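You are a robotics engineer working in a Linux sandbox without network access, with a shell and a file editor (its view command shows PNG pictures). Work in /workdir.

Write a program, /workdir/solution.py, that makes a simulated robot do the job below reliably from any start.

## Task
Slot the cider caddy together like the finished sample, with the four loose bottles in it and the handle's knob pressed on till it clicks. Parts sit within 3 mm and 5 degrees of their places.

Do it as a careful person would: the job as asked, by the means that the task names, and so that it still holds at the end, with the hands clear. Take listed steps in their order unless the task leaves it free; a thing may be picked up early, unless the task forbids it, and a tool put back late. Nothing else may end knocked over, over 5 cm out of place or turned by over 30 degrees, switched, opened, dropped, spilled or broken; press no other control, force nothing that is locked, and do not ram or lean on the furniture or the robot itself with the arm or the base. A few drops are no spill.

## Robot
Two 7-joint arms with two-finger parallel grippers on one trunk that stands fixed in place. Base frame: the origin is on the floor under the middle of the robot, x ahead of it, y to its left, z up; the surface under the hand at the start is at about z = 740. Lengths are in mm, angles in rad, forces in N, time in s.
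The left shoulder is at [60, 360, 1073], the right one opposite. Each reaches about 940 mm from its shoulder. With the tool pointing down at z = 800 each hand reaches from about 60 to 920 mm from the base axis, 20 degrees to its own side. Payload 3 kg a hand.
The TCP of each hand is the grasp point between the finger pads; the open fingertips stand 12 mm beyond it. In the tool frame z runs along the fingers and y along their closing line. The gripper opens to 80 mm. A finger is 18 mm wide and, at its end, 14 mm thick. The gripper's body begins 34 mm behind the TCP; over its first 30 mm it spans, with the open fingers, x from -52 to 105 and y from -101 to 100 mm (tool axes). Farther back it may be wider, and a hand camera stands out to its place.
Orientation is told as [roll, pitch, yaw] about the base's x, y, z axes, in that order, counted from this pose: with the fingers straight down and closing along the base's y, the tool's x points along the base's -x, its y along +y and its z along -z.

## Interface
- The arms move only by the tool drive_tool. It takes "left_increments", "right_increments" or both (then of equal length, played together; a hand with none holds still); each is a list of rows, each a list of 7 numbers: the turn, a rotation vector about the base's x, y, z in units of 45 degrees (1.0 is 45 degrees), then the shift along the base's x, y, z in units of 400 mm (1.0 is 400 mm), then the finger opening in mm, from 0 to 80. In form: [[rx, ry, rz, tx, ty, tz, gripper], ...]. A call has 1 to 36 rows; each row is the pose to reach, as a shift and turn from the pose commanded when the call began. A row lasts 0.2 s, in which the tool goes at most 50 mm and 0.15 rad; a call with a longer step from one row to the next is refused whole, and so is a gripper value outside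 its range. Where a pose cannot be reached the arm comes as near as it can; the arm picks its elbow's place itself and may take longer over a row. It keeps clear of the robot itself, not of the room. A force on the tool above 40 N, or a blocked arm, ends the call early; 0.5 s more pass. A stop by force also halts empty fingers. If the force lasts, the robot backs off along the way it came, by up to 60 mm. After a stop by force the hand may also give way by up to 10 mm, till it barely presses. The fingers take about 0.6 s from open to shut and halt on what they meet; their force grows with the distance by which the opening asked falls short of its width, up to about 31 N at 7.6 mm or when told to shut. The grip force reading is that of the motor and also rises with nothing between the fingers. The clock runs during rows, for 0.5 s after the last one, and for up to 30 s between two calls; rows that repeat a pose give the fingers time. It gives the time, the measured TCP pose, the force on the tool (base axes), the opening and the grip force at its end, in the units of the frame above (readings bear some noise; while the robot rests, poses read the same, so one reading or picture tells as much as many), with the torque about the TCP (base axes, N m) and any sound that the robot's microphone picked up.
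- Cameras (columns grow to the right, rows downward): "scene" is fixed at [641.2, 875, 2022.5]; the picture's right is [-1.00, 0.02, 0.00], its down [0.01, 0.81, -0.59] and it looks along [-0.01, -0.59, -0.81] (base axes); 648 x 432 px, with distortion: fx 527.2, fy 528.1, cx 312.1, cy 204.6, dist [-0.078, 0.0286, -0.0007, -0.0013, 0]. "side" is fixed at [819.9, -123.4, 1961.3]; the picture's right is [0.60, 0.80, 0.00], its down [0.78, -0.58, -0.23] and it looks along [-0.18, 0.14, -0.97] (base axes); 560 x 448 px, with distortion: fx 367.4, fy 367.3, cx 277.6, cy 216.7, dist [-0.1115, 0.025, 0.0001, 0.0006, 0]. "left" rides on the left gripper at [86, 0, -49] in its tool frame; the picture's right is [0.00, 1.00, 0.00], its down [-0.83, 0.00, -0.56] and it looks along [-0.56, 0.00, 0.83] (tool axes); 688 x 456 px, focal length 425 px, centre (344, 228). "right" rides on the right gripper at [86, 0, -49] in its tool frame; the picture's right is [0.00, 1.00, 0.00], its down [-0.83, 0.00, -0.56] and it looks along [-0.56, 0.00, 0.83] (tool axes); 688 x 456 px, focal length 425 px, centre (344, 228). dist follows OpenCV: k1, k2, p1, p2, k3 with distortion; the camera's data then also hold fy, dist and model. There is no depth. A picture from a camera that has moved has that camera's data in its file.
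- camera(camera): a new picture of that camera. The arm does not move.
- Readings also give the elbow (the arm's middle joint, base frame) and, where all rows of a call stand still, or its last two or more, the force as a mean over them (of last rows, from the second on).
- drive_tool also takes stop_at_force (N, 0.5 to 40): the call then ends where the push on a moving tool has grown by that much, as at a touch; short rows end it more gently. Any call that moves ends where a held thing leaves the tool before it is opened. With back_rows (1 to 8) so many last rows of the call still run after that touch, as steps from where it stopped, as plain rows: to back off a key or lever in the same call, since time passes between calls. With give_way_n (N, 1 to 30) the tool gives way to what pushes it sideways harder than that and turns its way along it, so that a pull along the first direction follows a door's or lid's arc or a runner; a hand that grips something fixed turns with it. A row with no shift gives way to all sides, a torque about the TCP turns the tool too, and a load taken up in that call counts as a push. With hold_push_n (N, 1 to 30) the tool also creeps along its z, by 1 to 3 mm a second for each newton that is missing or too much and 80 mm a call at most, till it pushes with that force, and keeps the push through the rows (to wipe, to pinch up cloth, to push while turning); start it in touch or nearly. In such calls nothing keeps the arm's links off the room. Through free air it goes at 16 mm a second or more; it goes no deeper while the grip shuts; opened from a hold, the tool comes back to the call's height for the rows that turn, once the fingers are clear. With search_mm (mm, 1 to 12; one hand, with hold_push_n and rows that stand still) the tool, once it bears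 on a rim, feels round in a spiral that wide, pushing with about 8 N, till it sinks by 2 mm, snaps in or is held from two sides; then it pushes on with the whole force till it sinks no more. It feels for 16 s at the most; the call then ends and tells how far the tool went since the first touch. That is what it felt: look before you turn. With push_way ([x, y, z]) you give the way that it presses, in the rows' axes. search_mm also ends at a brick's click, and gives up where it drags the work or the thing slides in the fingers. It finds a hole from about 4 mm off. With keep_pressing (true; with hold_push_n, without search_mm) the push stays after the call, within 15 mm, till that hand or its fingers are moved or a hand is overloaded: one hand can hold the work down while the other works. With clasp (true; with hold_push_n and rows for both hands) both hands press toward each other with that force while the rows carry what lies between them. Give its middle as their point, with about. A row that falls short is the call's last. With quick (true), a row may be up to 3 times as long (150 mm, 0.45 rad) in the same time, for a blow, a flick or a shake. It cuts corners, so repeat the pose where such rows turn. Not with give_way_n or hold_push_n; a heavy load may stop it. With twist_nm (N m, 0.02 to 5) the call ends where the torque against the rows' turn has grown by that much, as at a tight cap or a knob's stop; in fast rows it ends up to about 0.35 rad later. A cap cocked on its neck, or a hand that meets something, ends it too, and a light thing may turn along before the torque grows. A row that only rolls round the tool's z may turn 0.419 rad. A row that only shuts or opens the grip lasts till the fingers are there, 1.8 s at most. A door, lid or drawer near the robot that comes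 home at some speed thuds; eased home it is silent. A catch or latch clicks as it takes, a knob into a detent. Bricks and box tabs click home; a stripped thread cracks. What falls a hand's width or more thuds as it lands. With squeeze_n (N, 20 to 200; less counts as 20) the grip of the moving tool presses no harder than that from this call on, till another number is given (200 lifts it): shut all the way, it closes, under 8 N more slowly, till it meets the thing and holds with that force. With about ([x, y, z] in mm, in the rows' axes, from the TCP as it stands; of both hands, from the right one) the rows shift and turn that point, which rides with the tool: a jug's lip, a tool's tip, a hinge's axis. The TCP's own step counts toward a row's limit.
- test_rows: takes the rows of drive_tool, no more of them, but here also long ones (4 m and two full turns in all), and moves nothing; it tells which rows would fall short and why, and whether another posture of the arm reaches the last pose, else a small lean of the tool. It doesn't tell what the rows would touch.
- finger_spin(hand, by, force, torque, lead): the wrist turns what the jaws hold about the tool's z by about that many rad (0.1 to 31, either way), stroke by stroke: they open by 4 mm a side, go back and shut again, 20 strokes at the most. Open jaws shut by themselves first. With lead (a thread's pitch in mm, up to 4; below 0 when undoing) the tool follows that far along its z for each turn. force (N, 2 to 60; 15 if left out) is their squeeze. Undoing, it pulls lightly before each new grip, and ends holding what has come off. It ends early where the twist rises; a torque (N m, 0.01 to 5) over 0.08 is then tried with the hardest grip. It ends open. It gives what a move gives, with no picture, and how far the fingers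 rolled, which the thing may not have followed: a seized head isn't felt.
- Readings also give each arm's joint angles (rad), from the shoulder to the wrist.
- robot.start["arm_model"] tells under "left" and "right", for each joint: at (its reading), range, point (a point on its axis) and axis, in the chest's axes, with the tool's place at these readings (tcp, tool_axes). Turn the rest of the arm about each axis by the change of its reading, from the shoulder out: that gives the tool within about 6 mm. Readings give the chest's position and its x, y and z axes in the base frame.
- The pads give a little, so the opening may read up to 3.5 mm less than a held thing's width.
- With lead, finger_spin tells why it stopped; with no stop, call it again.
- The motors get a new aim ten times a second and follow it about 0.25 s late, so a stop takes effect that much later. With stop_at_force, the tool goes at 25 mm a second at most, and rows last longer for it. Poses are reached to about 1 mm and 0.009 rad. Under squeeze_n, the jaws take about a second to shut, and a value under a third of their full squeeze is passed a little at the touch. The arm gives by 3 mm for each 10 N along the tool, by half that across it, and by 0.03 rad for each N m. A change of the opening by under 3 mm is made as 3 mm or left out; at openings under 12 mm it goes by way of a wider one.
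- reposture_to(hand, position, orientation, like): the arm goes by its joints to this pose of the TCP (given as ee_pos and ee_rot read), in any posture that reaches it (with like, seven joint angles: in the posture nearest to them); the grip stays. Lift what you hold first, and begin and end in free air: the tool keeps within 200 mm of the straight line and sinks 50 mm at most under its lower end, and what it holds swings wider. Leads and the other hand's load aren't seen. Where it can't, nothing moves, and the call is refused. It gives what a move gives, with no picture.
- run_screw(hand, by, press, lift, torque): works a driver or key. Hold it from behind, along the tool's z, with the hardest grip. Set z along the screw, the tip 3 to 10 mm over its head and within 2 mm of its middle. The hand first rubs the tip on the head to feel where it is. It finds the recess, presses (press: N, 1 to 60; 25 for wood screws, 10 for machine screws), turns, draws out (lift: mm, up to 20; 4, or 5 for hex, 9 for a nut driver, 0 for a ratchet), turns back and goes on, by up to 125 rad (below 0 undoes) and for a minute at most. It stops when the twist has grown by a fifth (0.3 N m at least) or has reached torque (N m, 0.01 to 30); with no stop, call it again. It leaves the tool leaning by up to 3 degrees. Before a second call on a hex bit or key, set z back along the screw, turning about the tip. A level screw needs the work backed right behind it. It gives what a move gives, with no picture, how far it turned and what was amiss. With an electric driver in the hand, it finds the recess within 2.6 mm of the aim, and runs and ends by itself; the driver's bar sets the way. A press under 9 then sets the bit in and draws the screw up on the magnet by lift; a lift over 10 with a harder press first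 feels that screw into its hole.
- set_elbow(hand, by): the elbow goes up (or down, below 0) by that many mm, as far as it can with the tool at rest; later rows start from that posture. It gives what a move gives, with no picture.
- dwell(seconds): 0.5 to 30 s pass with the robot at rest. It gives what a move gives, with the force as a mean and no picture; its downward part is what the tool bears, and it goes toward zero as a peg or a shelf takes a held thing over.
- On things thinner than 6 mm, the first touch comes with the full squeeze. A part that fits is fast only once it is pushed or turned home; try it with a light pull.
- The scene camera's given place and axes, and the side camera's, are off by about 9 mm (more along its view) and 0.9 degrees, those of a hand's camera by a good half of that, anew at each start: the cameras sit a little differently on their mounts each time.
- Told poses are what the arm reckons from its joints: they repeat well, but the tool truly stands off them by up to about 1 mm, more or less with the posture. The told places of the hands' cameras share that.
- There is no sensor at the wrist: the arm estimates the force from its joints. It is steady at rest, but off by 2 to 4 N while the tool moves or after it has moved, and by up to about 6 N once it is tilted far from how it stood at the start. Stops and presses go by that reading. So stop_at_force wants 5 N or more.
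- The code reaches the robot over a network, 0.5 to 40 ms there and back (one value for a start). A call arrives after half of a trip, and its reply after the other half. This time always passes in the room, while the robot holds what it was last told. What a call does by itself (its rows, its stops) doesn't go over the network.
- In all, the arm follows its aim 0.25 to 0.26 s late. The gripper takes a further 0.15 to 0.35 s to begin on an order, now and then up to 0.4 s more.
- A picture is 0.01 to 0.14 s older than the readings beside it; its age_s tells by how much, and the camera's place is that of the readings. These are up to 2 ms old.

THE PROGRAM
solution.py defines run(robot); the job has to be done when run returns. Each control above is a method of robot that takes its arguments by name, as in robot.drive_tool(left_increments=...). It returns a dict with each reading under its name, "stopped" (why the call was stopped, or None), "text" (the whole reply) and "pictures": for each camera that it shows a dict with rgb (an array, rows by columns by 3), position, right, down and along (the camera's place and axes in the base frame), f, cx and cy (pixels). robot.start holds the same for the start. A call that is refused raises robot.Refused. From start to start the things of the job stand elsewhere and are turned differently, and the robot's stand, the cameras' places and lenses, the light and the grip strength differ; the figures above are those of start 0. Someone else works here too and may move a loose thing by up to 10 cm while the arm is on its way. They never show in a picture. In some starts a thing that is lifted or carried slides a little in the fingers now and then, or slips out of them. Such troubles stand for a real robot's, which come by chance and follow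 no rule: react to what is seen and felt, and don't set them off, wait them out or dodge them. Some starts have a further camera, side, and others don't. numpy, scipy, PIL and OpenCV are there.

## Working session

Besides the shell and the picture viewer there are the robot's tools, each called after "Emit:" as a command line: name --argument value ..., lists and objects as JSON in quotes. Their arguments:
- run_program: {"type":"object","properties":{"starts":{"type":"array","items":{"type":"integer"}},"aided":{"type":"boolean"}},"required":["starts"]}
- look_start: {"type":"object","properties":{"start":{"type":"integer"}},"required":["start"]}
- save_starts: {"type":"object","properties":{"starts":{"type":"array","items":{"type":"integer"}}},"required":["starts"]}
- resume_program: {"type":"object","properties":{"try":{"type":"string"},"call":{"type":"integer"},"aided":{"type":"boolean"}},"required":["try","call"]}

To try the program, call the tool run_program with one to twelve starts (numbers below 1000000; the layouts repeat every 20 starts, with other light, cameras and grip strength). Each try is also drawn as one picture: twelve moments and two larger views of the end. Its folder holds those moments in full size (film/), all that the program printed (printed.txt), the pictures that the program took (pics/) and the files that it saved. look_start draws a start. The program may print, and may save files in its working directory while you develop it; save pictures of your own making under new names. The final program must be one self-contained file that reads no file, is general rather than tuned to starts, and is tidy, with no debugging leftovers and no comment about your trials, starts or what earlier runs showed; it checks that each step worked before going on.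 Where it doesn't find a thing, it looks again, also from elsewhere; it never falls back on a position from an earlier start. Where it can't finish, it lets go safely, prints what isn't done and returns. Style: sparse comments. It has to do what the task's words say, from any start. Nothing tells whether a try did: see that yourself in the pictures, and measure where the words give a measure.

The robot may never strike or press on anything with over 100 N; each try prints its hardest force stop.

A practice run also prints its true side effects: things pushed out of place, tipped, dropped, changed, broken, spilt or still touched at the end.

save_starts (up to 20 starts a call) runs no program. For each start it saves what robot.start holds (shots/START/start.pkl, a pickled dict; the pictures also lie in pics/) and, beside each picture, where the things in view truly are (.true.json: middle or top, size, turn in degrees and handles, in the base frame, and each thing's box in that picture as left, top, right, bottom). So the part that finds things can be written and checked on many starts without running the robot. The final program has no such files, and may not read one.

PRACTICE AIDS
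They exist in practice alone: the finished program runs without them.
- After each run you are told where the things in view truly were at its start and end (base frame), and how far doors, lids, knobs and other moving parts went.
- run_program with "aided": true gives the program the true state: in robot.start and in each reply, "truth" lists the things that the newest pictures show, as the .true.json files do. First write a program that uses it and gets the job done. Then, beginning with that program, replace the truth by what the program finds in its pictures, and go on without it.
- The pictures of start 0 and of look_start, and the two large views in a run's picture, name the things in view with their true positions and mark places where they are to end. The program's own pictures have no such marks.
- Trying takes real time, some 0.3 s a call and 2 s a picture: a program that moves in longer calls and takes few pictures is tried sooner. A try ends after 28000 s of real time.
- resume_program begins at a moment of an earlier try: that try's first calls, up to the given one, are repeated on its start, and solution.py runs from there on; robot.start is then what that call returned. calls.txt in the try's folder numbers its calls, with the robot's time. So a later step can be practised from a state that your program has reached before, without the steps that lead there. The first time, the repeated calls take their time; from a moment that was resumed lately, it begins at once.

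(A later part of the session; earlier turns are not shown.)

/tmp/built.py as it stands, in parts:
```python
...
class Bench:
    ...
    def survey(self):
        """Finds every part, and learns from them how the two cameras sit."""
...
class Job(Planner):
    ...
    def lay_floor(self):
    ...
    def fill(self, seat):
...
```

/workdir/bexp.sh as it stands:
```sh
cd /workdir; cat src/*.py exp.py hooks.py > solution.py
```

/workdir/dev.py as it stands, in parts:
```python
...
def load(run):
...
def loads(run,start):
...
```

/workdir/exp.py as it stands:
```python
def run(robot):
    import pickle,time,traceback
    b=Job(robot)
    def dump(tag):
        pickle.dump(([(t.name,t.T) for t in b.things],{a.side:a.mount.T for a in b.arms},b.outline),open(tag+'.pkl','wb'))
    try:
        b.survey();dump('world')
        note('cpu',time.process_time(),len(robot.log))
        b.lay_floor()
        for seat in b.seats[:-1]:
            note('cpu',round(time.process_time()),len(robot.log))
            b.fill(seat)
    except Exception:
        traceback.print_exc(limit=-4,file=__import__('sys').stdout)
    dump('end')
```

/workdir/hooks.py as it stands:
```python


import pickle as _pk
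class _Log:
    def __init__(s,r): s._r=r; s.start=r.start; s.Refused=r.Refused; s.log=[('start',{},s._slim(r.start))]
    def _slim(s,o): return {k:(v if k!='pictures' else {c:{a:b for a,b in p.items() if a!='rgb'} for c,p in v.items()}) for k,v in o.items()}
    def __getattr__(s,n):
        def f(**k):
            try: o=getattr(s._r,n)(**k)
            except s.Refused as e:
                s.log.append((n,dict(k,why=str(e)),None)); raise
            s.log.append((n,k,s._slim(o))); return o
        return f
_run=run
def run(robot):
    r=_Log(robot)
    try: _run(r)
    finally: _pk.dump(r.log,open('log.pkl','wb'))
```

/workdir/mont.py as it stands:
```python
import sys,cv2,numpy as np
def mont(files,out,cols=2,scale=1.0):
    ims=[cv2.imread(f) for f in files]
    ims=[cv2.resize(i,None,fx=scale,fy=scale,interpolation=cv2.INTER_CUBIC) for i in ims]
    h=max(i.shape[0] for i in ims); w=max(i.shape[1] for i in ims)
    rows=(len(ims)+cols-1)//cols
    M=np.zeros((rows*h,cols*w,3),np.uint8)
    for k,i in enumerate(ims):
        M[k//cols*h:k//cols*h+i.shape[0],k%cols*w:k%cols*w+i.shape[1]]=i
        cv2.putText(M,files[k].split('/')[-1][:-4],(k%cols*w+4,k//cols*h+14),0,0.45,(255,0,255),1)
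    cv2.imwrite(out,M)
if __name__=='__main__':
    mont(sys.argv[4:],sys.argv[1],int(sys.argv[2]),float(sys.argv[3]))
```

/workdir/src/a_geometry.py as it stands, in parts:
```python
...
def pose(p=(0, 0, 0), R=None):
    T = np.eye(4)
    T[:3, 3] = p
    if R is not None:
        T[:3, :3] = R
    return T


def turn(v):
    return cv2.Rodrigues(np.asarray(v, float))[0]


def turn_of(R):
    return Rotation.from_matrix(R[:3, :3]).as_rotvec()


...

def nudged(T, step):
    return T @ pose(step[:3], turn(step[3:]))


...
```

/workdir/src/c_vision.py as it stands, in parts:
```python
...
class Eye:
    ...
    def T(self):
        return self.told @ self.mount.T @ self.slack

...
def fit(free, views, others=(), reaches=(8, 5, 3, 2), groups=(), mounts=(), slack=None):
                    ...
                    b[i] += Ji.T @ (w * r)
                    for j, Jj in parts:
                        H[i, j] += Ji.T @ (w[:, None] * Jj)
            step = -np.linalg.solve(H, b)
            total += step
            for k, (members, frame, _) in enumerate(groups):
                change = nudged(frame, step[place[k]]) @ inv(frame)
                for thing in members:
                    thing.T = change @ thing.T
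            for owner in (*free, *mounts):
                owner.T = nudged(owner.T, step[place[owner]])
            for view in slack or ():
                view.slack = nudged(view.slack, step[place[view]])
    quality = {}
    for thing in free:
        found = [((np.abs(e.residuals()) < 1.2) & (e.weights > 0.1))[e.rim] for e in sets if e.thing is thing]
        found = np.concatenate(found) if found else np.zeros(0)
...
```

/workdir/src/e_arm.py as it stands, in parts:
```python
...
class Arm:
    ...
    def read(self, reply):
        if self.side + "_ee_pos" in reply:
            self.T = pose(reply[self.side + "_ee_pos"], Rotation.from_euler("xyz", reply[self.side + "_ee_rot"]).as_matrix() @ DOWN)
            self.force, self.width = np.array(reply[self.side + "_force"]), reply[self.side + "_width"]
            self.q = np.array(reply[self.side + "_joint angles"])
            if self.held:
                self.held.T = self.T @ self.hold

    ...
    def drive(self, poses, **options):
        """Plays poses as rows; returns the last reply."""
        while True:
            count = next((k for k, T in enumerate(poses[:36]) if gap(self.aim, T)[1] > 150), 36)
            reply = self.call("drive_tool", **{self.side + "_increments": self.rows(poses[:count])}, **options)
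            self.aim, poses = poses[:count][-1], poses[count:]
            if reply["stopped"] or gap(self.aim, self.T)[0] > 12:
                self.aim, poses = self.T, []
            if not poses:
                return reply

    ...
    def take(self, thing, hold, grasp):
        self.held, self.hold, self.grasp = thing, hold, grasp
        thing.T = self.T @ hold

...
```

Emit:
run_program --starts '[3]' --aided true

```text
start 3: the program ran to its end; ended at 387 s after 234 calls; force stops 0; side effects: none; picture: runs/010_start3/film.png
truly, at the start (base frame, mm): caddy floor middle [514.0, -80.0, 754.0], turned 8.0 degrees; caddy divider middle [647.0, 211.0, 778.0], turned -33.0 degrees; caddy divider middle [659.0, -211.0, 778.0], turned 2.0 degrees; caddy end middle [707.0, 303.0, 849.0], turned -33.0 degrees; locking peg middle [574.0, 51.0, 766.0], turned -7.0 degrees; caddy rail middle [677.0, 257.0, 773.0], turned -33.0 degrees; caddy end middle [663.0, -321.0, 849.0], turned 2.0 degrees; locking peg middle [449.0, -380.0, 766.0], turned -131.0 degrees; caddy rail middle [661.0, -266.0, 773.0], turned 2.0 degrees; pear cider bottle middle [744.0, 450.0, 806.0], turned 153.0 degrees; pear cider bottle middle [509.0, 380.0, 806.0], turned 147.0 degrees; pear cider bottle middle [727.0, -406.0, 806.0], turned -161.0 degrees; pear cider bottle middle [573.0, -420.0, 806.0], turned -114.0 degrees; caddy handle middle [485.0, 117.0, 764.0], turned 14.0 degrees; handle knob middle [666.0, -517.0, 751.0], turned 42.0 degrees; grooved holder middle [677.0, 257.0, 754.0], turned -123.0 degrees
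truly, at the end (base frame, mm): caddy floor middle [647.0, -11.0, 754.0], turned 70.0 degrees; caddy divider middle [647.0, -11.0, 798.0], turned -110.0 degrees; caddy divider middle [647.0, -11.0, 798.0], turned -19.0 degrees; caddy end middle [672.0, 57.0, 841.0], turned -20.0 degrees; locking peg middle [611.0, 461.0, 766.0], turned -7.0 degrees; caddy rail middle [677.0, 257.0, 773.0], turned -33.0 degrees; caddy end middle [663.0, -321.0, 849.0], turned 2.0 degrees; locking peg middle [449.0, -380.0, 766.0], turned -131.0 degrees; caddy rail middle [661.0, -266.0, 773.0], turned 2.0 degrees; pear cider bottle middle [744.0, 450.0, 806.0], turned 153.0 degrees; pear cider bottle middle [509.0, 380.0, 806.0], turned 147.0 degrees; pear cider bottle middle [727.0, -406.0, 806.0], turned -161.0 degrees; pear cider bottle middle [573.0, -420.0, 806.0], turned -114.0 degrees; caddy handle middle [485.0, 117.0, 764.0], turned 14.0 degrees; handle knob middle [666.0, -517.0, 751.0], turned 42.0 degrees; key holder middle [500.0, -240.0, 755.0], turned -90.0 degrees
 0.  ]
grip lower divider 8.0 [-0.21  0.09  0.32  0.   -0.   -0.  ]
watch floor 0.97/378 [-0.2  1.5 -0.   0.   0.1  0.2] lower divider 0.97/119 [ 0.  -0.1  0.  -0.1 -0.1  0.2]
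watch floor 0.97/356 [-0.1  0.  -0.   0.   0.1  0. ] lower divider 0.90/116 [ 0.2 -0.1 -0.1 -0.1 -0.2 -0. ]
pushed False [ 1.5 -0.3  2.3] [-0.19  0.19  0.51  0.    0.   -0.  ]
watch floor 0.97/448 [ 0.2  0.1 -0.2  0.   0.1 -0. ] lower divider 0.96/215 [ 0.2  0.6 -0.3  0.2  0.1  0.5]
placed lower divider [0.5  0.44] [ 0.18  0.27  0.44  0.13 -0.07  0.41]
cpu 37 165
fill upper divider right 3.5 [-40.96   0.    52.86] [-0.26  0.   -0.97]
spot upper divider [  0.98 122.  ] [ 0.55 -0.83 -0.01  0.   -0.    0.  ]
spot upper divider [ 0.99 87.  ] [ 0.05 -0.36  0.06 -0.01  0.   -0.  ]
grip upper divider 8.0 [ 0.33  0.47 -0.09  0.    0.   -0.  ]
watch floor 0.89/568 [-0.1 -1.2 -0.  -0.   0.  -0.1] upper divider 0.90/176 [0.1 0.  0.7 0.1 0.  0.2]
watch floor 0.86/538 [-0.  -0.1 -0.1 -0.   0.  -0. ] upper divider 0.91/170 [-0.1 -0.1  0.1  0.   0.1 -0. ]
pushed True [ 1.1 -0.4  2. ] [-0.11 -0.07  0.77 -0.    0.    0.  ]
watch floor 0.88/475 [-0.1  0.2  0.2 -0.   0.  -0. ] upper divider 0.88/244 [-0.2  0.  -0.7  0.  -0.   0.1]
placed upper divider [0.29 0.86] [-0.18 -0.27 -0.01 -0.12 -0.06  0.84]
cpu 44 198
fill end left 0.5 [  0.   0. 198.] [ 0.  0. -1.]
spot end [ 1. 86.] [ 0.31 -0.55 -0.06 -0.   -0.    0.  ]
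spot end [ 1. 89.] [ 0.22 -0.22 -0.32 -0.   -0.   -0.  ]
grip end 11.8 [ 0.13  0.39 -0.31  0.   -0.    0.  ]
watch floor 0.93/292 [-0.4  1.  -0.3  0.   0.  -0. ] end 0.98/392 [-0.2 -0.3  0.4 -0.1  0.3  0.3]
watch floor 0.82/280 [-0.2 -0.2 -1.1  0.1 -0.  -0.1] end 0.99/371 [ 0.2 -0.2 -0.3 -0.  -0.  -0.3]
touch [691.9  107.94 739.57] [-0.6  0.8 -0.9]
pushed False [ 1.4 -1.6 -2.6] [-0.02 -0.99  0.6  -0.    0.   -0.  ]
watch floor 0.00/425 [ 2.3  1.2 -0.6  0.   0.   0.1] end 0.01/506 [ -6.5 -16.8  -7.1  -0.1  -0.2   1.1]
watch floor 0.00/470 [ 2.9  3.4 -1.1  0.  -0.   0.5] end 0.00/320 [-10.7 -27.8 -12.3  -0.3  -0.    0.6]
Traceback (most recent call last):
  File "solution.py", line 1615, in run
    b.fill(seat)
    ~~~~~~^^^^^^
  File "solution.py", line 1596, in fill
    self.watch(arm, [arm.snap(), arm.other.snap()], {thing: spread(4, 3, 3)})
    ~~~~~~~~~~^^^^^^^^^^^^^^^^^^^^^^^^^^^^^^^^^^^^^^^^^^^^^^^^^^^^^^^^^^^^^^^
  File "solution.py", line 1475, in watch
    raise Trouble("the pictures do not show the work as expected")
<run_path>.Trouble: the pictures do not show the work as expected
```

View /workdir/runs/010_start3/film.png

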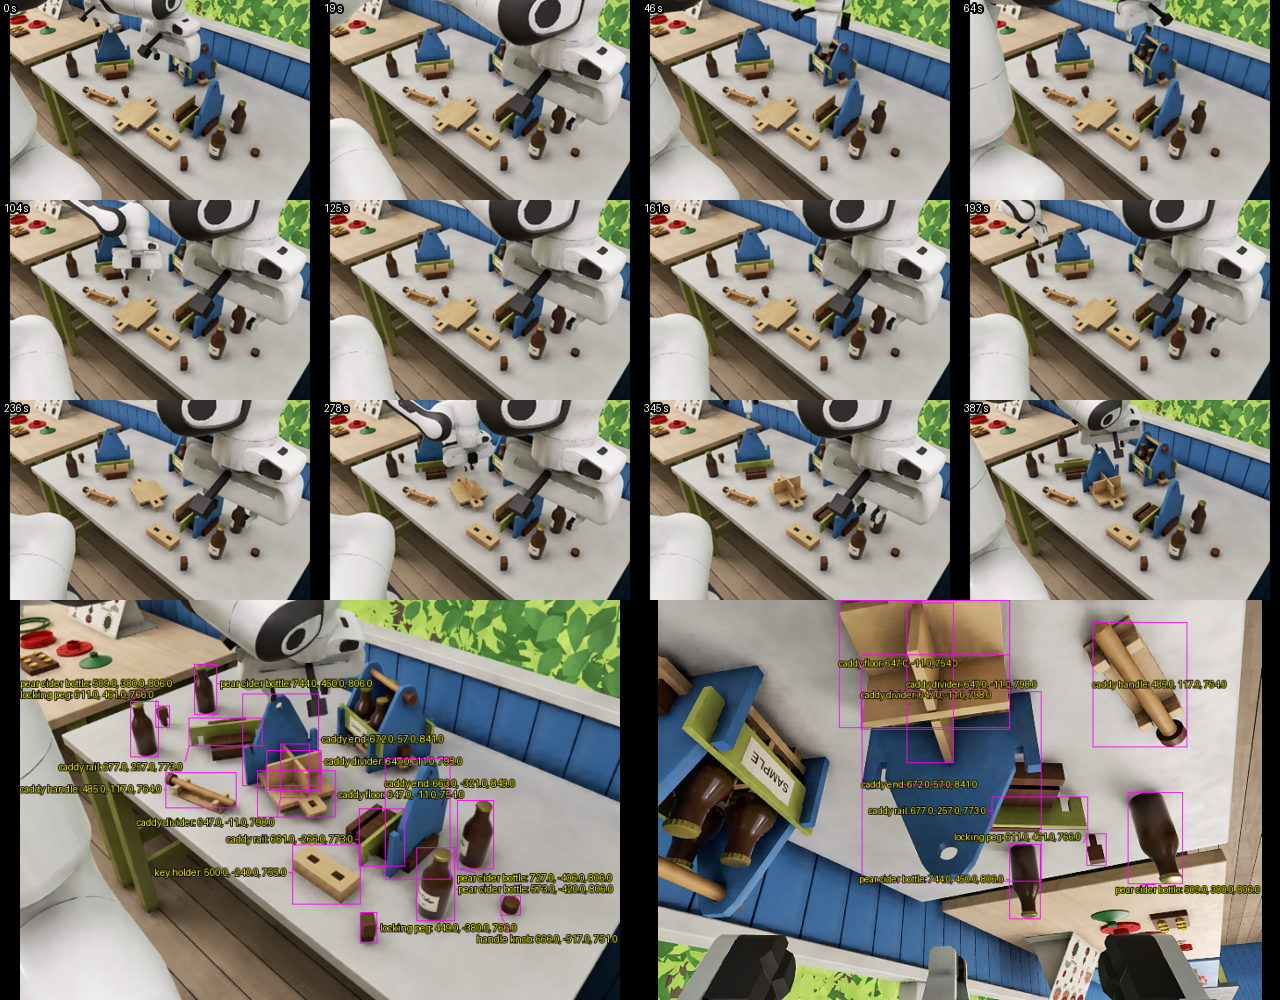

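```bash
cd /workdir && head -22 runs/010_start3/printed.txt; tail -22 runs/010_start3/calls.txt | cut -c1-200; python3 mont.py v/a.png 3 0.9 $(ls runs/010_start3/pics/*.png | tail -6)
```

```text
cpu 29.377025699 92
site [648. -12. 740.] 70.0 False ['peg']
shift peg [612. 460. 740.] 172.78456271608525 left 1.128809639563936
spot peg [ 0.92 86.  ] [ 0.28 -0.3  -0.14  0.   -0.   -0.  ]
spot peg [ 0.93 94.  ] [ 0.55 -0.29  0.04 -0.   -0.01  0.  ]
grip peg 20.0 [-0.13 -0.15  0.21  0.   -0.    0.  ]
spot peg [ 0.91 86.  ] [-0.56  0.06 -0.12  0.    0.    0.  ]
spot floor [  0.85 144.  ] [ 0.72 -0.79 -0.2   0.   -0.   -0.  ]
spot floor [  0.9 131. ] [ 0.37 -0.42 -0.1  -0.   -0.    0.  ]
grip floor 43.9 [ 0.22 -0.21  0.1   0.    0.    0.  ]
spot floor [  0.84 140.  ] [-0.19 -0.18  0.23 -0.   -0.   -0.  ]
cpu 32 132
fill lower divider left 3.1 [21.  0. 53.] [ 0.  0. -1.]
spot lower divider [ 1. 81.] [ 0.31 -0.45  0.04 -0.   -0.    0.  ]
spot lower divider [ 0.99 78.  ] [ 0.1   0.09 -0.   -0.    0.    0.  ]
grip lower divider 8.0 [-0.21  0.09  0.32  0.   -0.   -0.  ]
watch floor 0.97/378 [-0.2  1.5 -0.   0.   0.1  0.2] lower divider 0.97/119 [ 0.  -0.1  0.  -0.1 -0.1  0.2]
watch floor 0.97/356 [-0.1  0.  -0.   0.   0.1  0. ] lower divider 0.90/116 [ 0.2 -0.1 -0.1 -0.1 -0.2 -0. ]
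pushed False [ 1.5 -0.3  2.3] [-0.19  0.19  0.51  0.    0.   -0.  ]
watch floor 0.97/448 [ 0.2  0.1 -0.2  0.   0.1 -0. ] lower divider 0.96/215 [ 0.2  0.6 -0.3  0.2  0.1  0.5]
placed lower divider [0.5  0.44] [ 0.18  0.27  0.44  0.13 -0.07  0.41]
cpu 37 165
213 362.4 s drive_tool
214 362.8 s test_rows
215 366.4 s drive_tool
216 366.4 s camera
217 366.4 s camera
218 367.5 s drive_tool
219 368.2 s drive_tool
220 368.9 s drive_tool
221 370.2 s drive_tool
222 370.2 s camera
223 370.3 s camera
224 371.4 s drive_tool
225 372.1 s drive_tool
226 372.8 s drive_tool
227 375.8 s drive_tool
228 376.5 s drive_tool
229 381.6 s drive_tool
230 382.9 s drive_tool
231 385.0 s drive_tool
232 386.7 s drive_tool
233 386.7 s camera
234 386.8 s camera
```

View /workdir/v/a.png

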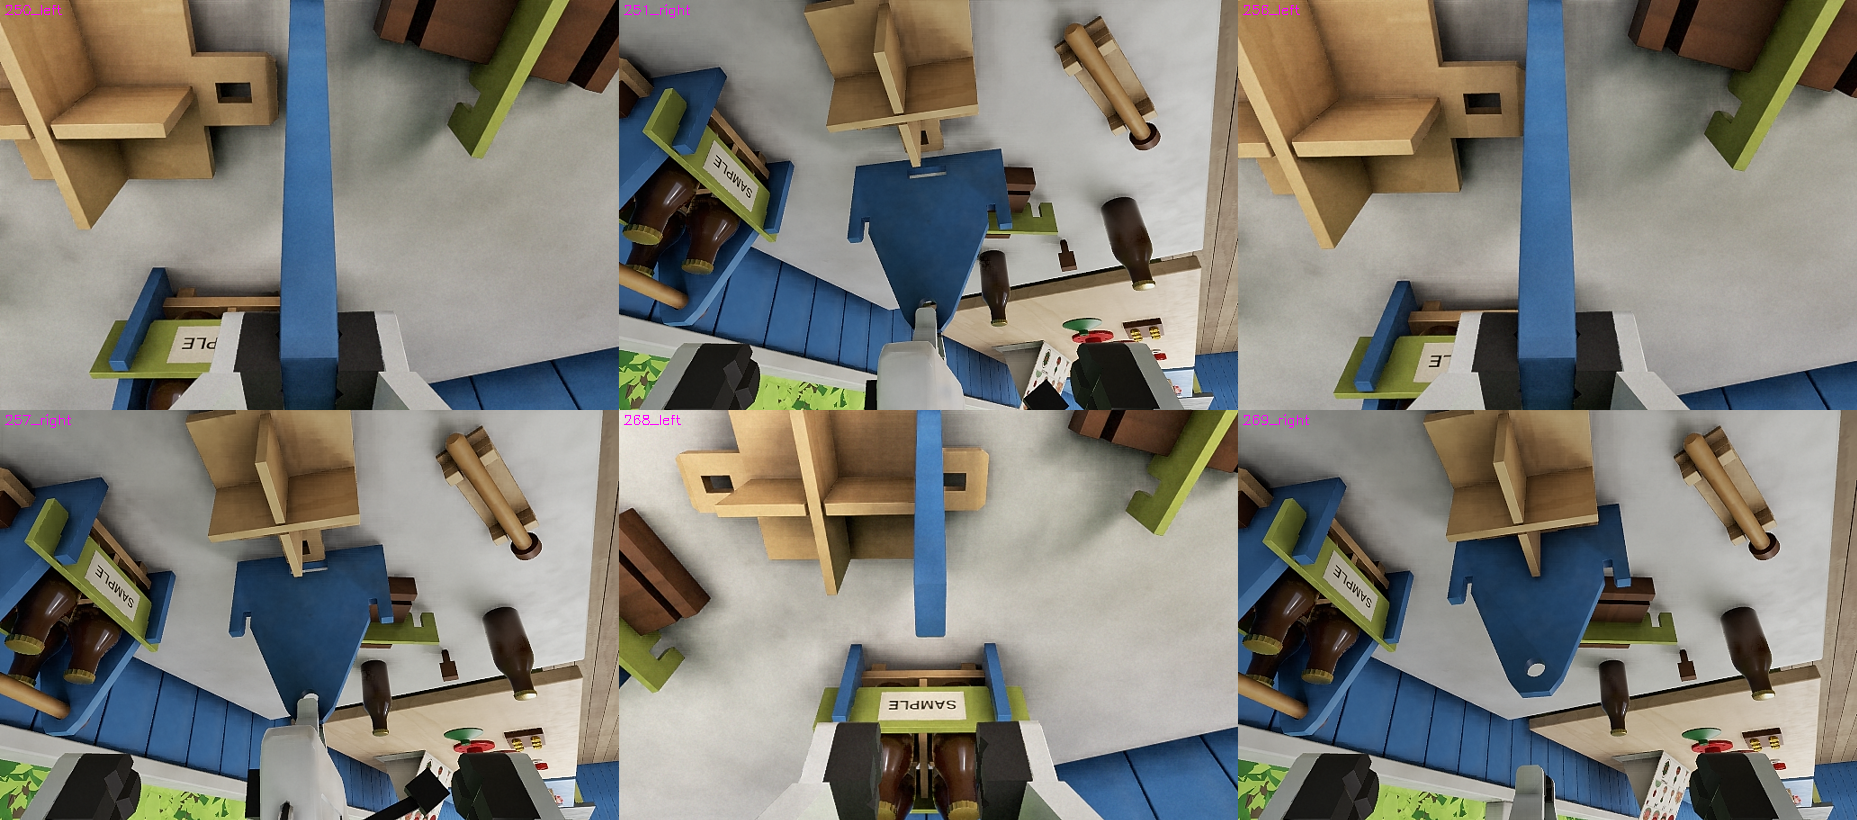

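```bash
cd /workdir && python3 - <<'E'
import pickle,numpy as np
th=pickle.load(open('runs/010_start3/end.pkl','rb'))[0]
print(sorted([(round(float(np.abs(T[:3,:3]@T[:3,:3].T-np.eye(3)).max()),6),n) for n,T in th])[-5:])
p='src/a_geometry.py';s=open(p).read()
s=s.replace('''def nudged(T, step):
    return T @ pose(step[:3], turn(step[3:]))
''','''def trued(T):
    return pose(T[:3, 3], turn(turn_of(T)))


def nudged(T, step):
    return trued(T @ pose(step[:3], turn(step[3:])))
''')
open(p,'w').write(s)
p='src/c_vision.py';s=open(p).read()
s=s.replace("thing.T = change @ thing.T","thing.T = trued(change @ thing.T)")
open(p,'w').write(s)
p='src/e_arm.py';s=open(p).read()
s=s.replace("self.aim, poses = poses[:count][-1], poses[count:]","self.aim, poses = trued(poses[:count][-1]), poses[count:]")
s=s.replace("self.held, self.hold, self.grasp = thing, hold, grasp","self.held, self.hold, self.grasp = thing, trued(hold), grasp")
open(p,'w').write(s)
E
sh bexp.sh
```

```text
[(0.0, 'upper divider'), (0.028576, 'end'), (0.057994, 'floor'), (0.057994, 'lower divider'), (0.057994, 'upper divider')]
```

Emit:
run_program --starts '[3]' --aided true

```text
start 3: the program ran to its end; ended at 172 s after 101 calls; force stops 0; side effects: none; picture: runs/011_start3/film.png
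truly, at the start (base frame, mm): caddy floor middle [514.0, -80.0, 754.0], turned 8.0 degrees; caddy divider middle [647.0, 211.0, 778.0], turned -33.0 degrees; caddy divider middle [659.0, -211.0, 778.0], turned 2.0 degrees; caddy end middle [707.0, 303.0, 849.0], turned -33.0 degrees; locking peg middle [574.0, 51.0, 766.0], turned -7.0 degrees; caddy rail middle [677.0, 257.0, 773.0], turned -33.0 degrees; caddy end middle [663.0, -321.0, 849.0], turned 2.0 degrees; locking peg middle [449.0, -380.0, 766.0], turned -131.0 degrees; caddy rail middle [661.0, -266.0, 773.0], turned 2.0 degrees; pear cider bottle middle [744.0, 450.0, 806.0], turned 153.0 degrees; pear cider bottle middle [509.0, 380.0, 806.0], turned 147.0 degrees; pear cider bottle middle [727.0, -406.0, 806.0], turned -161.0 degrees; pear cider bottle middle [573.0, -420.0, 806.0], turned -114.0 degrees; caddy handle middle [485.0, 117.0, 764.0], turned 14.0 degrees; handle knob middle [666.0, -517.0, 751.0], turned 42.0 degrees; grooved holder middle [677.0, 257.0, 754.0], turned -123.0 degrees
truly, at the end (base frame, mm): caddy floor middle [514.0, -80.0, 754.0], turned 8.0 degrees; caddy divider middle [647.0, 211.0, 778.0], turned -33.0 degrees; caddy divider middle [659.0, -211.0, 778.0], turned 2.0 degrees; caddy end middle [707.0, 303.0, 849.0], turned -33.0 degrees; locking peg middle [592.0, 100.0, 751.0], turned -37.0 degrees; caddy rail middle [677.0, 257.0, 773.0], turned -33.0 degrees; caddy end middle [663.0, -321.0, 849.0], turned 2.0 degrees; locking peg middle [449.0, -380.0, 766.0], turned -131.0 degrees; caddy rail middle [661.0, -266.0, 773.0], turned 2.0 degrees; pear cider bottle middle [744.0, 450.0, 806.0], turned 153.0 degrees; pear cider bottle middle [509.0, 380.0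, 806.0], turned 147.0 degrees; pear cider bottle middle [727.0, -406.0, 806.0], turned -161.0 degrees; pear cider bottle middle [573.0, -420.0, 806.0], turned -114.0 degrees; caddy handle middle [485.0, 117.0, 764.0], turned 14.0 degrees; handle knob middle [666.0, -517.0, 751.0], turned 42.0 degrees; handle rest middle [486.0, 117.0, 752.0], turned -76.0 degrees
cpu 27.88929289 92
site [648. -12. 740.] 70.0 False ['peg']
shift peg [612. 472. 740.] 172.68271966362454 left 1.1450568255734868
spot peg [ 0.91 86.  ] [ 0.25 -0.43 -0.28  0.    0.    0.  ]
spot peg [ 0.98 94.  ] [ 0.37 -0.23 -0.01 -0.   -0.   -0.  ]
grip peg 20.0 [-0.35  0.09  0.3  -0.   -0.   -0.  ]
Traceback (most recent call last):
  File "solution.py", line 1521, in lay_floor
    self.shift(thing)
    ~~~~~~~~~~^^^^^^^
  File "solution.py", line 1505, in shift
    self.pick(thing, plan)
    ~~~~~~~~~^^^^^^^^^^^^^
  File "solution.py", line 1450, in pick
    arm.move(shifted(arm.T, 40 * Z), speed=10)
    ~~~~~~~~^^^^^^^^^^^^^^^^^^^^^^^^^^^^^^^^^^
  File "solution.py", line 823, in move
    raise Trouble(f"the {self.side} arm was stopped: {reply['stopped'] or 'out of reach'}")
<run_path>.Trouble: the left arm was stopped: stopped in row 7 (left hand): the held thing left the tool; the commanded pose is now the measured one
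```

```bash
cd /workdir && python3 - <<'E'
from dev import *
log,pics=loads(11,3)
for n,k,o in log[-4:]:
    print(n,len(k.get('left_increments',[])),o['time_s'],o['left_ee_pos'],o['left_width'],o['left_gripper_force'],o['stopped'])
print(log[-1][2]['text']);print(list(log[-1][2]))
print(np.array(log[-1][1]['left_increments'])[:,5]*400)
E
python3 mont.py v/a.png 2 1 runs/011_start3/film/$(ls runs/011_start3/film | tail -1) $(ls runs/011_start3/pics/*.png | tail -1)
```

```text
drive_tool 5 167.6 [573.8, 50.7, 809.8] 42.0 0.0 None
drive_tool 6 169.3 [573.6, 50.0, 785.7] 42.0 0.0 None
drive_tool 2 170.6 [574.0, 50.5, 785.6] 20.0 37.6 None
drive_tool 8 172.2 [574.0, 51.1, 822.3] 0.0 29.4 stopped in row 7 (left hand): the held thing left the tool; the commanded pose is now the measured one
time_s: 172.2
left_ee_pos: [574.0, 51.1, 822.3]
left_ee_rot: [0.005, -0.005, -0.126]
left_force: [-1.0, 0.7, 0.7]
left_ft_torque: [0.04, -0.23, 0.07]
left_width: 0.0
left_gripper_force: 29.4
left_joint angles: [0.07, 0.593, 0.471, 2.011, -0.454, 0.635, 0.719]
left_elbow: [295.2, 305.9, 1293.9]
right_ee_pos: [360.0, -529.9, 1129.8]
right_ee_rot: [0.002, 0.002, 0.003]
right_force: [0.6, 0.0, -0.6]
right_ft_torque: [0.01, 0.02, -0.04]
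right_width: 80.0
right_gripper_force: 0.0
right_joint angles: [-0.515, -0.679, 0.0, 2.546, 0.0, 1.276, -0.518]
right_elbow: [-57.0, -293.8, 1370.9]
left joints allow a turn about the tool's z of: [4.712, -2.269]
chest position: [-0.1, -0.1, 1073.0]
chest axes: [[1.0, 0.0, 0.0], [0.0, 1.0, -0.0001], [0.0, 0.0001, 1.0]]
stopped in row 7 (left hand): the held thing left the tool; the commanded pose is now the measured one
['stopped', 'text', 'time_s', 'left_ee_pos', 'left_ee_rot', 'left_force', 'left_ft_torque', 'left_width', 'left_gripper_force', 'left_joint angles', 'left_elbow', 'right_ee_pos', 'right_ee_rot', 'right_force', 'right_ft_torque', 'right_width', 'right_gripper_force', 'right_joint angles', 'right_elbow', "left joints allow a turn about the tool's z of", 'chest position', 'chest axes', 'stopped in row 7 (left hand)', 'truth', 'pictures']
[ 2.48  7.43 14.86 24.77 32.2  35.92 38.4  39.63]
```

View /workdir/v/a.png

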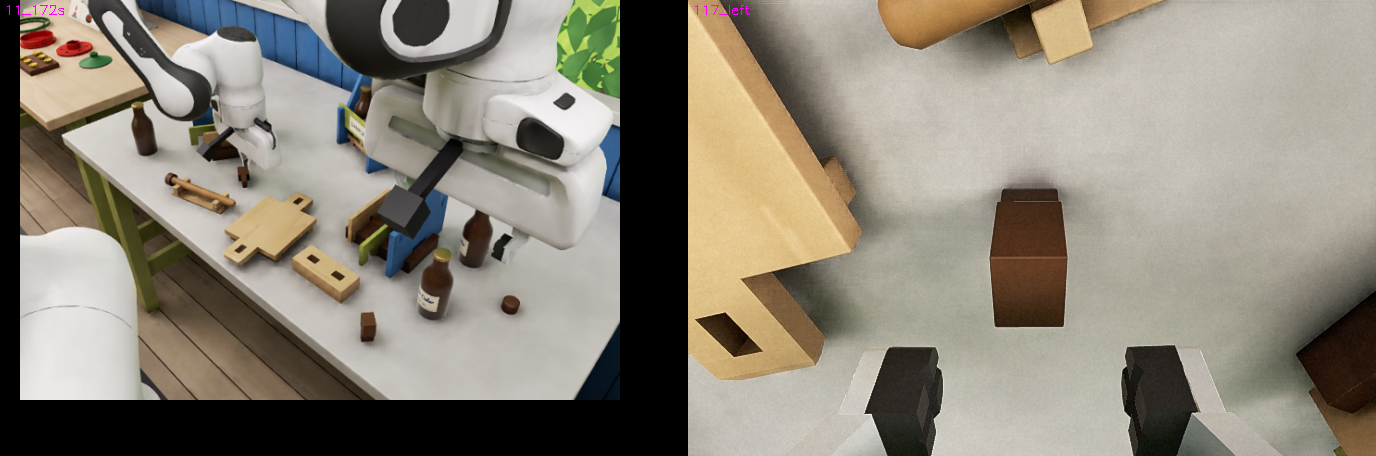

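```bash
cd /workdir && cat > src/z_note.py <<'E'


def note(*words):
    with np.printoptions(precision=2, suppress=True):
        print(*[np.array(w, float) if isinstance(w, tuple) else w for w in words], flush=True, file=NOTE_FILE[0])


NOTE_FILE = [None]
E
cat > exp.py <<'E'
def run(robot):
    import pickle,time,traceback
    NOTE_FILE[0]=open('notes.txt','w')
    b=Job(robot)
    def dump(tag):
        pickle.dump(([(t.name,t.T) for t in b.things],{a.side:a.mount.T for a in b.arms},b.outline),open(tag+'.pkl','wb'))
    try:
        b.survey();dump('world')
        note('cpu',time.process_time(),len(robot.log))
        b.lay_floor()
        for seat in b.seats[:-1]:
            note('cpu',round(time.process_time()),len(robot.log))
            b.fill(seat)
    except Exception as e:
        print(repr(e),[f.name for f in traceback.extract_tb(e.__traceback__)],sum(s.thing is not None for s in b.seats))
    dump('end')
E
sh bexp.sh
```

```text
(no output)
```

Emit:
run_program --starts '[3,0,13,14]' --aided true

```text
start 3: the program ran to its end; ended at 453 s after 280 calls; force stops 0; side effects: none; picture: runs/012_start3/film.png
truly, at the start (base frame, mm): caddy floor middle [514.0, -80.0, 754.0], turned 8.0 degrees; caddy divider middle [647.0, 211.0, 778.0], turned -33.0 degrees; caddy divider middle [659.0, -211.0, 778.0], turned 2.0 degrees; caddy end middle [707.0, 303.0, 849.0], turned -33.0 degrees; locking peg middle [574.0, 51.0, 766.0], turned -7.0 degrees; caddy rail middle [677.0, 257.0, 773.0], turned -33.0 degrees; caddy end middle [663.0, -321.0, 849.0], turned 2.0 degrees; locking peg middle [449.0, -380.0, 766.0], turned -131.0 degrees; caddy rail middle [661.0, -266.0, 773.0], turned 2.0 degrees; pear cider bottle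 middle [744.0, 450.0, 806.0], turned 153.0 degrees; pear cider bottle middle [509.0, 380.0, 806.0], turned 147.0 degrees; pear cider bottle middle [727.0, -406.0, 806.0], turned -161.0 degrees; pear cider bottle middle [573.0, -420.0, 806.0], turned -114.0 degrees; caddy handle middle [485.0, 117.0, 764.0], turned 14.0 degrees; handle knob middle [666.0, -517.0, 751.0], turned 42.0 degrees; grooved holder middle [677.0, 257.0, 754.0], turned -123.0 degrees
truly, at the end (base frame, mm): caddy floor middle [648.0, -11.0, 754.0], turned 70.0 degrees; caddy divider middle [648.0, -10.0, 798.0], turned -109.0 degrees; caddy divider middle [648.0, -11.0, 798.0], turned -19.0 degrees; caddy end middle [672.0, 58.0, 841.0], turned -20.0 degrees; locking peg middle [611.0, 461.0, 766.0], turned -7.0 degrees; caddy rail middle [677.0, 257.0, 773.0], turned -33.0 degrees; caddy end middle [623.0, -79.0, 841.0], turned -20.0 degrees; locking peg middle [449.0, -380.0, 766.0], turned -131.0 degrees; caddy rail middle [661.0, -266.0, 773.0], turned 2.0 degrees; pear cider bottle middle [744.0, 450.0, 806.0], turned 153.0 degrees; pear cider bottle middle [509.0, 380.0, 806.0], turned 147.0 degrees; pear cider bottle middle [727.0, -406.0, 806.0], turned -161.0 degrees; pear cider bottle middle [573.0, -420.0, 806.0], turned -114.0 degrees; caddy handle middle [485.0, 117.0, 764.0], turned 14.0 degrees; handle knob middle [666.0, -517.0, 751.0], turned 42.0 degrees; grooved holder middle [661.0, -266.0, 754.0], turned -88.0 degrees
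Trouble('no room to put the peg in') ['run', 'fill'] 4

start 0: the program ran to its end; ended at 482 s after 303 calls; force stops 0; side effects: none; picture: runs/012_start0/film.png
truly, at the start (base frame, mm): caddy floor middle [581.0, -5.0, 754.0], turned 31.0 degrees; caddy divider middle [767.0, 176.0, 778.0], turned 16.0 degrees; caddy divider middle [761.0, -266.0, 778.0], turned -29.0 degrees; caddy end middle [736.0, 282.0, 849.0], turned 16.0 degrees; locking peg middle [668.0, -501.0, 766.0], turned 144.0 degrees; caddy rail middle [752.0, 229.0, 773.0], turned 16.0 degrees; caddy end middle [708.0, -362.0, 849.0], turned -29.0 degrees; locking peg middle [677.0, -442.0, 766.0], turned 10.0 degrees; caddy rail middle [735.0, -314.0, 773.0], turned -29.0 degrees; pear cider bottle middle [614.0, 423.0, 806.0], turned 5.0 degrees; pear cider bottle middle [817.0, 384.0, 806.0], turned 116.0 degrees; pear cider bottle middle [754.0, -522.0, 806.0], turned -82.0 degrees; pear cider bottle middle [776.0, -51.0, 806.0], turned -56.0 degrees; caddy handle middle [581.0, 277.0, 764.0], turned -21.0 degrees; handle knob middle [668.0, -185.0, 751.0], turned -102.0 degrees; key holder middle [550.0, -240.0, 755.0], turned -90.0 degrees
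truly, at the end (base frame, mm): caddy floor middle [612.0, -23.0, 754.0], turned 90.0 degrees; caddy divider middle [612.0, -21.0, 798.0], turned -90.0 degrees; caddy divider middle [612.0, -22.0, 798.0], turned 0.0 degrees; caddy end middle [611.0, 50.0, 841.0], turned 0.0 degrees; locking peg middle [668.0, -501.0, 766.0], turned 144.0 degrees; caddy rail middle [752.0, 229.0, 773.0], turned 16.0 degrees; caddy end middle [612.0, -95.0, 841.0], turned 0.0 degrees; locking peg middle [677.0, -442.0, 766.0], turned 10.0 degrees; caddy rail middle [735.0, -314.0, 773.0], turned -29.0 degrees; pear cider bottle middle [614.0, 423.0, 806.0], turned 5.0 degrees; pear cider bottle middle [817.0, 384.0, 806.0], turned 116.0 degrees; pear cider bottle middle [754.0, -522.0, 806.0], turned -82.0 degrees; pear cider bottle middle [553.0, -559.0, 806.0], turned -25.0 degrees; caddy handle middle [581.0, 277.0, 764.0], turned -21.0 degrees; handle knob middle [552.0, -416.0, 751.0], turned -73.0 degrees; key holder middle [550.0, -240.0, 755.0], turned -90.0 degrees
Trouble('no room to put the peg in') ['run', 'fill'] 4

start 13: the program ran to its end; ended at 377 s after 233 calls; force stops 0; side effects: caddy end2 is still touched; picture: runs/012_start13/film.png
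truly, at the start (base frame, mm): caddy floor middle [697.0, 68.0, 754.0], turned -3.0 degrees; caddy divider middle [723.0, 207.0, 778.0], turned 10.0 degrees; caddy divider middle [744.0, -76.0, 778.0], turned -5.0 degrees; caddy end middle [704.0, 316.0, 849.0], turned 10.0 degrees; locking peg middle [776.0, -250.0, 766.0], turned -88.0 degrees; caddy rail middle [713.0, 261.0, 773.0], turned 10.0 degrees; caddy end middle [734.0, -185.0, 849.0], turned -5.0 degrees; locking peg middle [490.0, 49.0, 766.0], turned 61.0 degrees; caddy rail middle [739.0, -131.0, 773.0], turned -5.0 degrees; pear cider bottle middle [760.0, 422.0, 806.0], turned 96.0 degrees; pear cider bottle middle [587.0, 487.0, 806.0], turned -3.0 degrees; pear cider bottle middle [513.0, -348.0, 806.0], turned -171.0 degrees; pear cider bottle middle [562.0, -455.0, 806.0], turned 97.0 degrees; caddy handle middle [529.0, 247.0, 764.0], turned 19.0 degrees; handle knob middle [632.0, -279.0, 751.0], turned 138.0 degrees; grooved holder middle [713.0, 261.0, 754.0], turned -80.0 degrees
truly, at the end (base frame, mm): caddy floor middle [610.0, 0.0, 754.0], turned -90.0 degrees; caddy divider middle [611.0, -2.0, 798.0], turned -90.0 degrees; caddy divider middle [611.0, -2.0, 798.0], turned 180.0 degrees; caddy end middle [610.0, 72.0, 841.0], turned 0.0 degrees; locking peg middle [776.0, -250.0, 766.0], turned -88.0 degrees; caddy rail middle [713.0, 261.0, 773.0], turned 10.0 degrees; caddy end middle [612.0, -138.0, 871.0], turned 0.0 degrees; locking peg middle [490.0, 49.0, 766.0], turned 61.0 degrees; caddy rail middle [739.0, -131.0, 773.0], turned -5.0 degrees; pear cider bottle middle [760.0, 422.0, 806.0], turned 96.0 degrees; pear cider bottle middle [587.0, 487.0, 806.0], turned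 -3.0 degrees; pear cider bottle middle [513.0, -348.0, 806.0], turned -171.0 degrees; pear cider bottle middle [562.0, -455.0, 806.0], turned 97.0 degrees; caddy handle middle [529.0, 247.0, 764.0], turned 19.0 degrees; handle knob middle [632.0, -279.0, 751.0], turned 138.0 degrees; key holder middle [550.0, -140.0, 755.0], turned -90.0 degrees
Trouble('the right arm was stopped: out of reach') ['run', 'fill', 'travel', 'move'] 3

start 14: the program ran to its end; ended at 982 s after 621 calls; force stops 0; side effects: none; picture: runs/012_start14/film.png
truly, at the start (base frame, mm): caddy floor middle [625.0, 47.0, 754.0], turned -29.0 degrees; caddy divider middle [686.0, 272.0, 778.0], turned 7.0 degrees; caddy divider middle [729.0, -190.0, 778.0], turned 1.0 degrees; caddy end middle [673.0, 381.0, 849.0], turned 7.0 degrees; locking peg middle [431.0, -152.0, 766.0], turned 114.0 degrees; caddy rail middle [679.0, 327.0, 773.0], turned 7.0 degrees; caddy end middle [732.0, -300.0, 849.0], turned 1.0 degrees; locking peg middle [615.0, -436.0, 766.0], turned -129.0 degrees; caddy rail middle [731.0, -245.0, 773.0], turned 1.0 degrees; pear cider bottle middle [510.0, 438.0, 806.0], turned 126.0 degrees; pear cider bottle middle [864.0, 366.0, 806.0], turned -76.0 degrees; pear cider bottle middle [581.0, -319.0, 806.0], turned -13.0 degrees; pear cider bottle middle [513.0, -414.0, 806.0], turned 143.0 degrees; caddy handle middle [460.0, 270.0, 764.0], turned 14.0 degrees; handle knob middle [719.0, -121.0, 751.0], turned -138.0 degrees; handle rest middle [461.0, 269.0, 752.0], turned -76.0 degrees
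truly, at the end (base frame, mm): caddy floor middle [589.0, 22.0, 754.0], turned -91.0 degrees; caddy divider middle [588.0, 21.0, 798.0], turned -91.0 degrees; caddy divider middle [589.0, 22.0, 798.0], turned -1.0 degrees; caddy end middle [590.0, 94.0, 841.0], turned -1.0 degrees; locking peg middle [591.0, 112.0, 770.0], turned -1.0 degrees; caddy rail middle [520.0, 23.0, 815.0], turned -91.0 degrees; caddy end middle [589.0, -50.0, 841.0], turned -1.0 degrees; locking peg middle [588.0, -67.0, 770.0], turned 179.0 degrees; caddy rail middle [659.0, 22.0, 815.0], turned 90.0 degrees; pear cider bottle middle [555.0, 57.0, 834.0], turned 16.0 degrees; pear cider bottle middle [624.0, -11.0, 834.0], turned -179.0 degrees; pear cider bottle middle [624.0, 57.0, 834.0], turned -78.0 degrees; pear cider bottle middle [556.0, -12.0, 834.0], turned -126.0 degrees; caddy handle middle [589.0, 22.0, 919.0], turned 0.0 degrees; handle knob middle [719.0, -121.0, 751.0], turned -138.0 degrees; handle rest middle [461.0, 269.0, 752.0], turned -76.0 degrees
```

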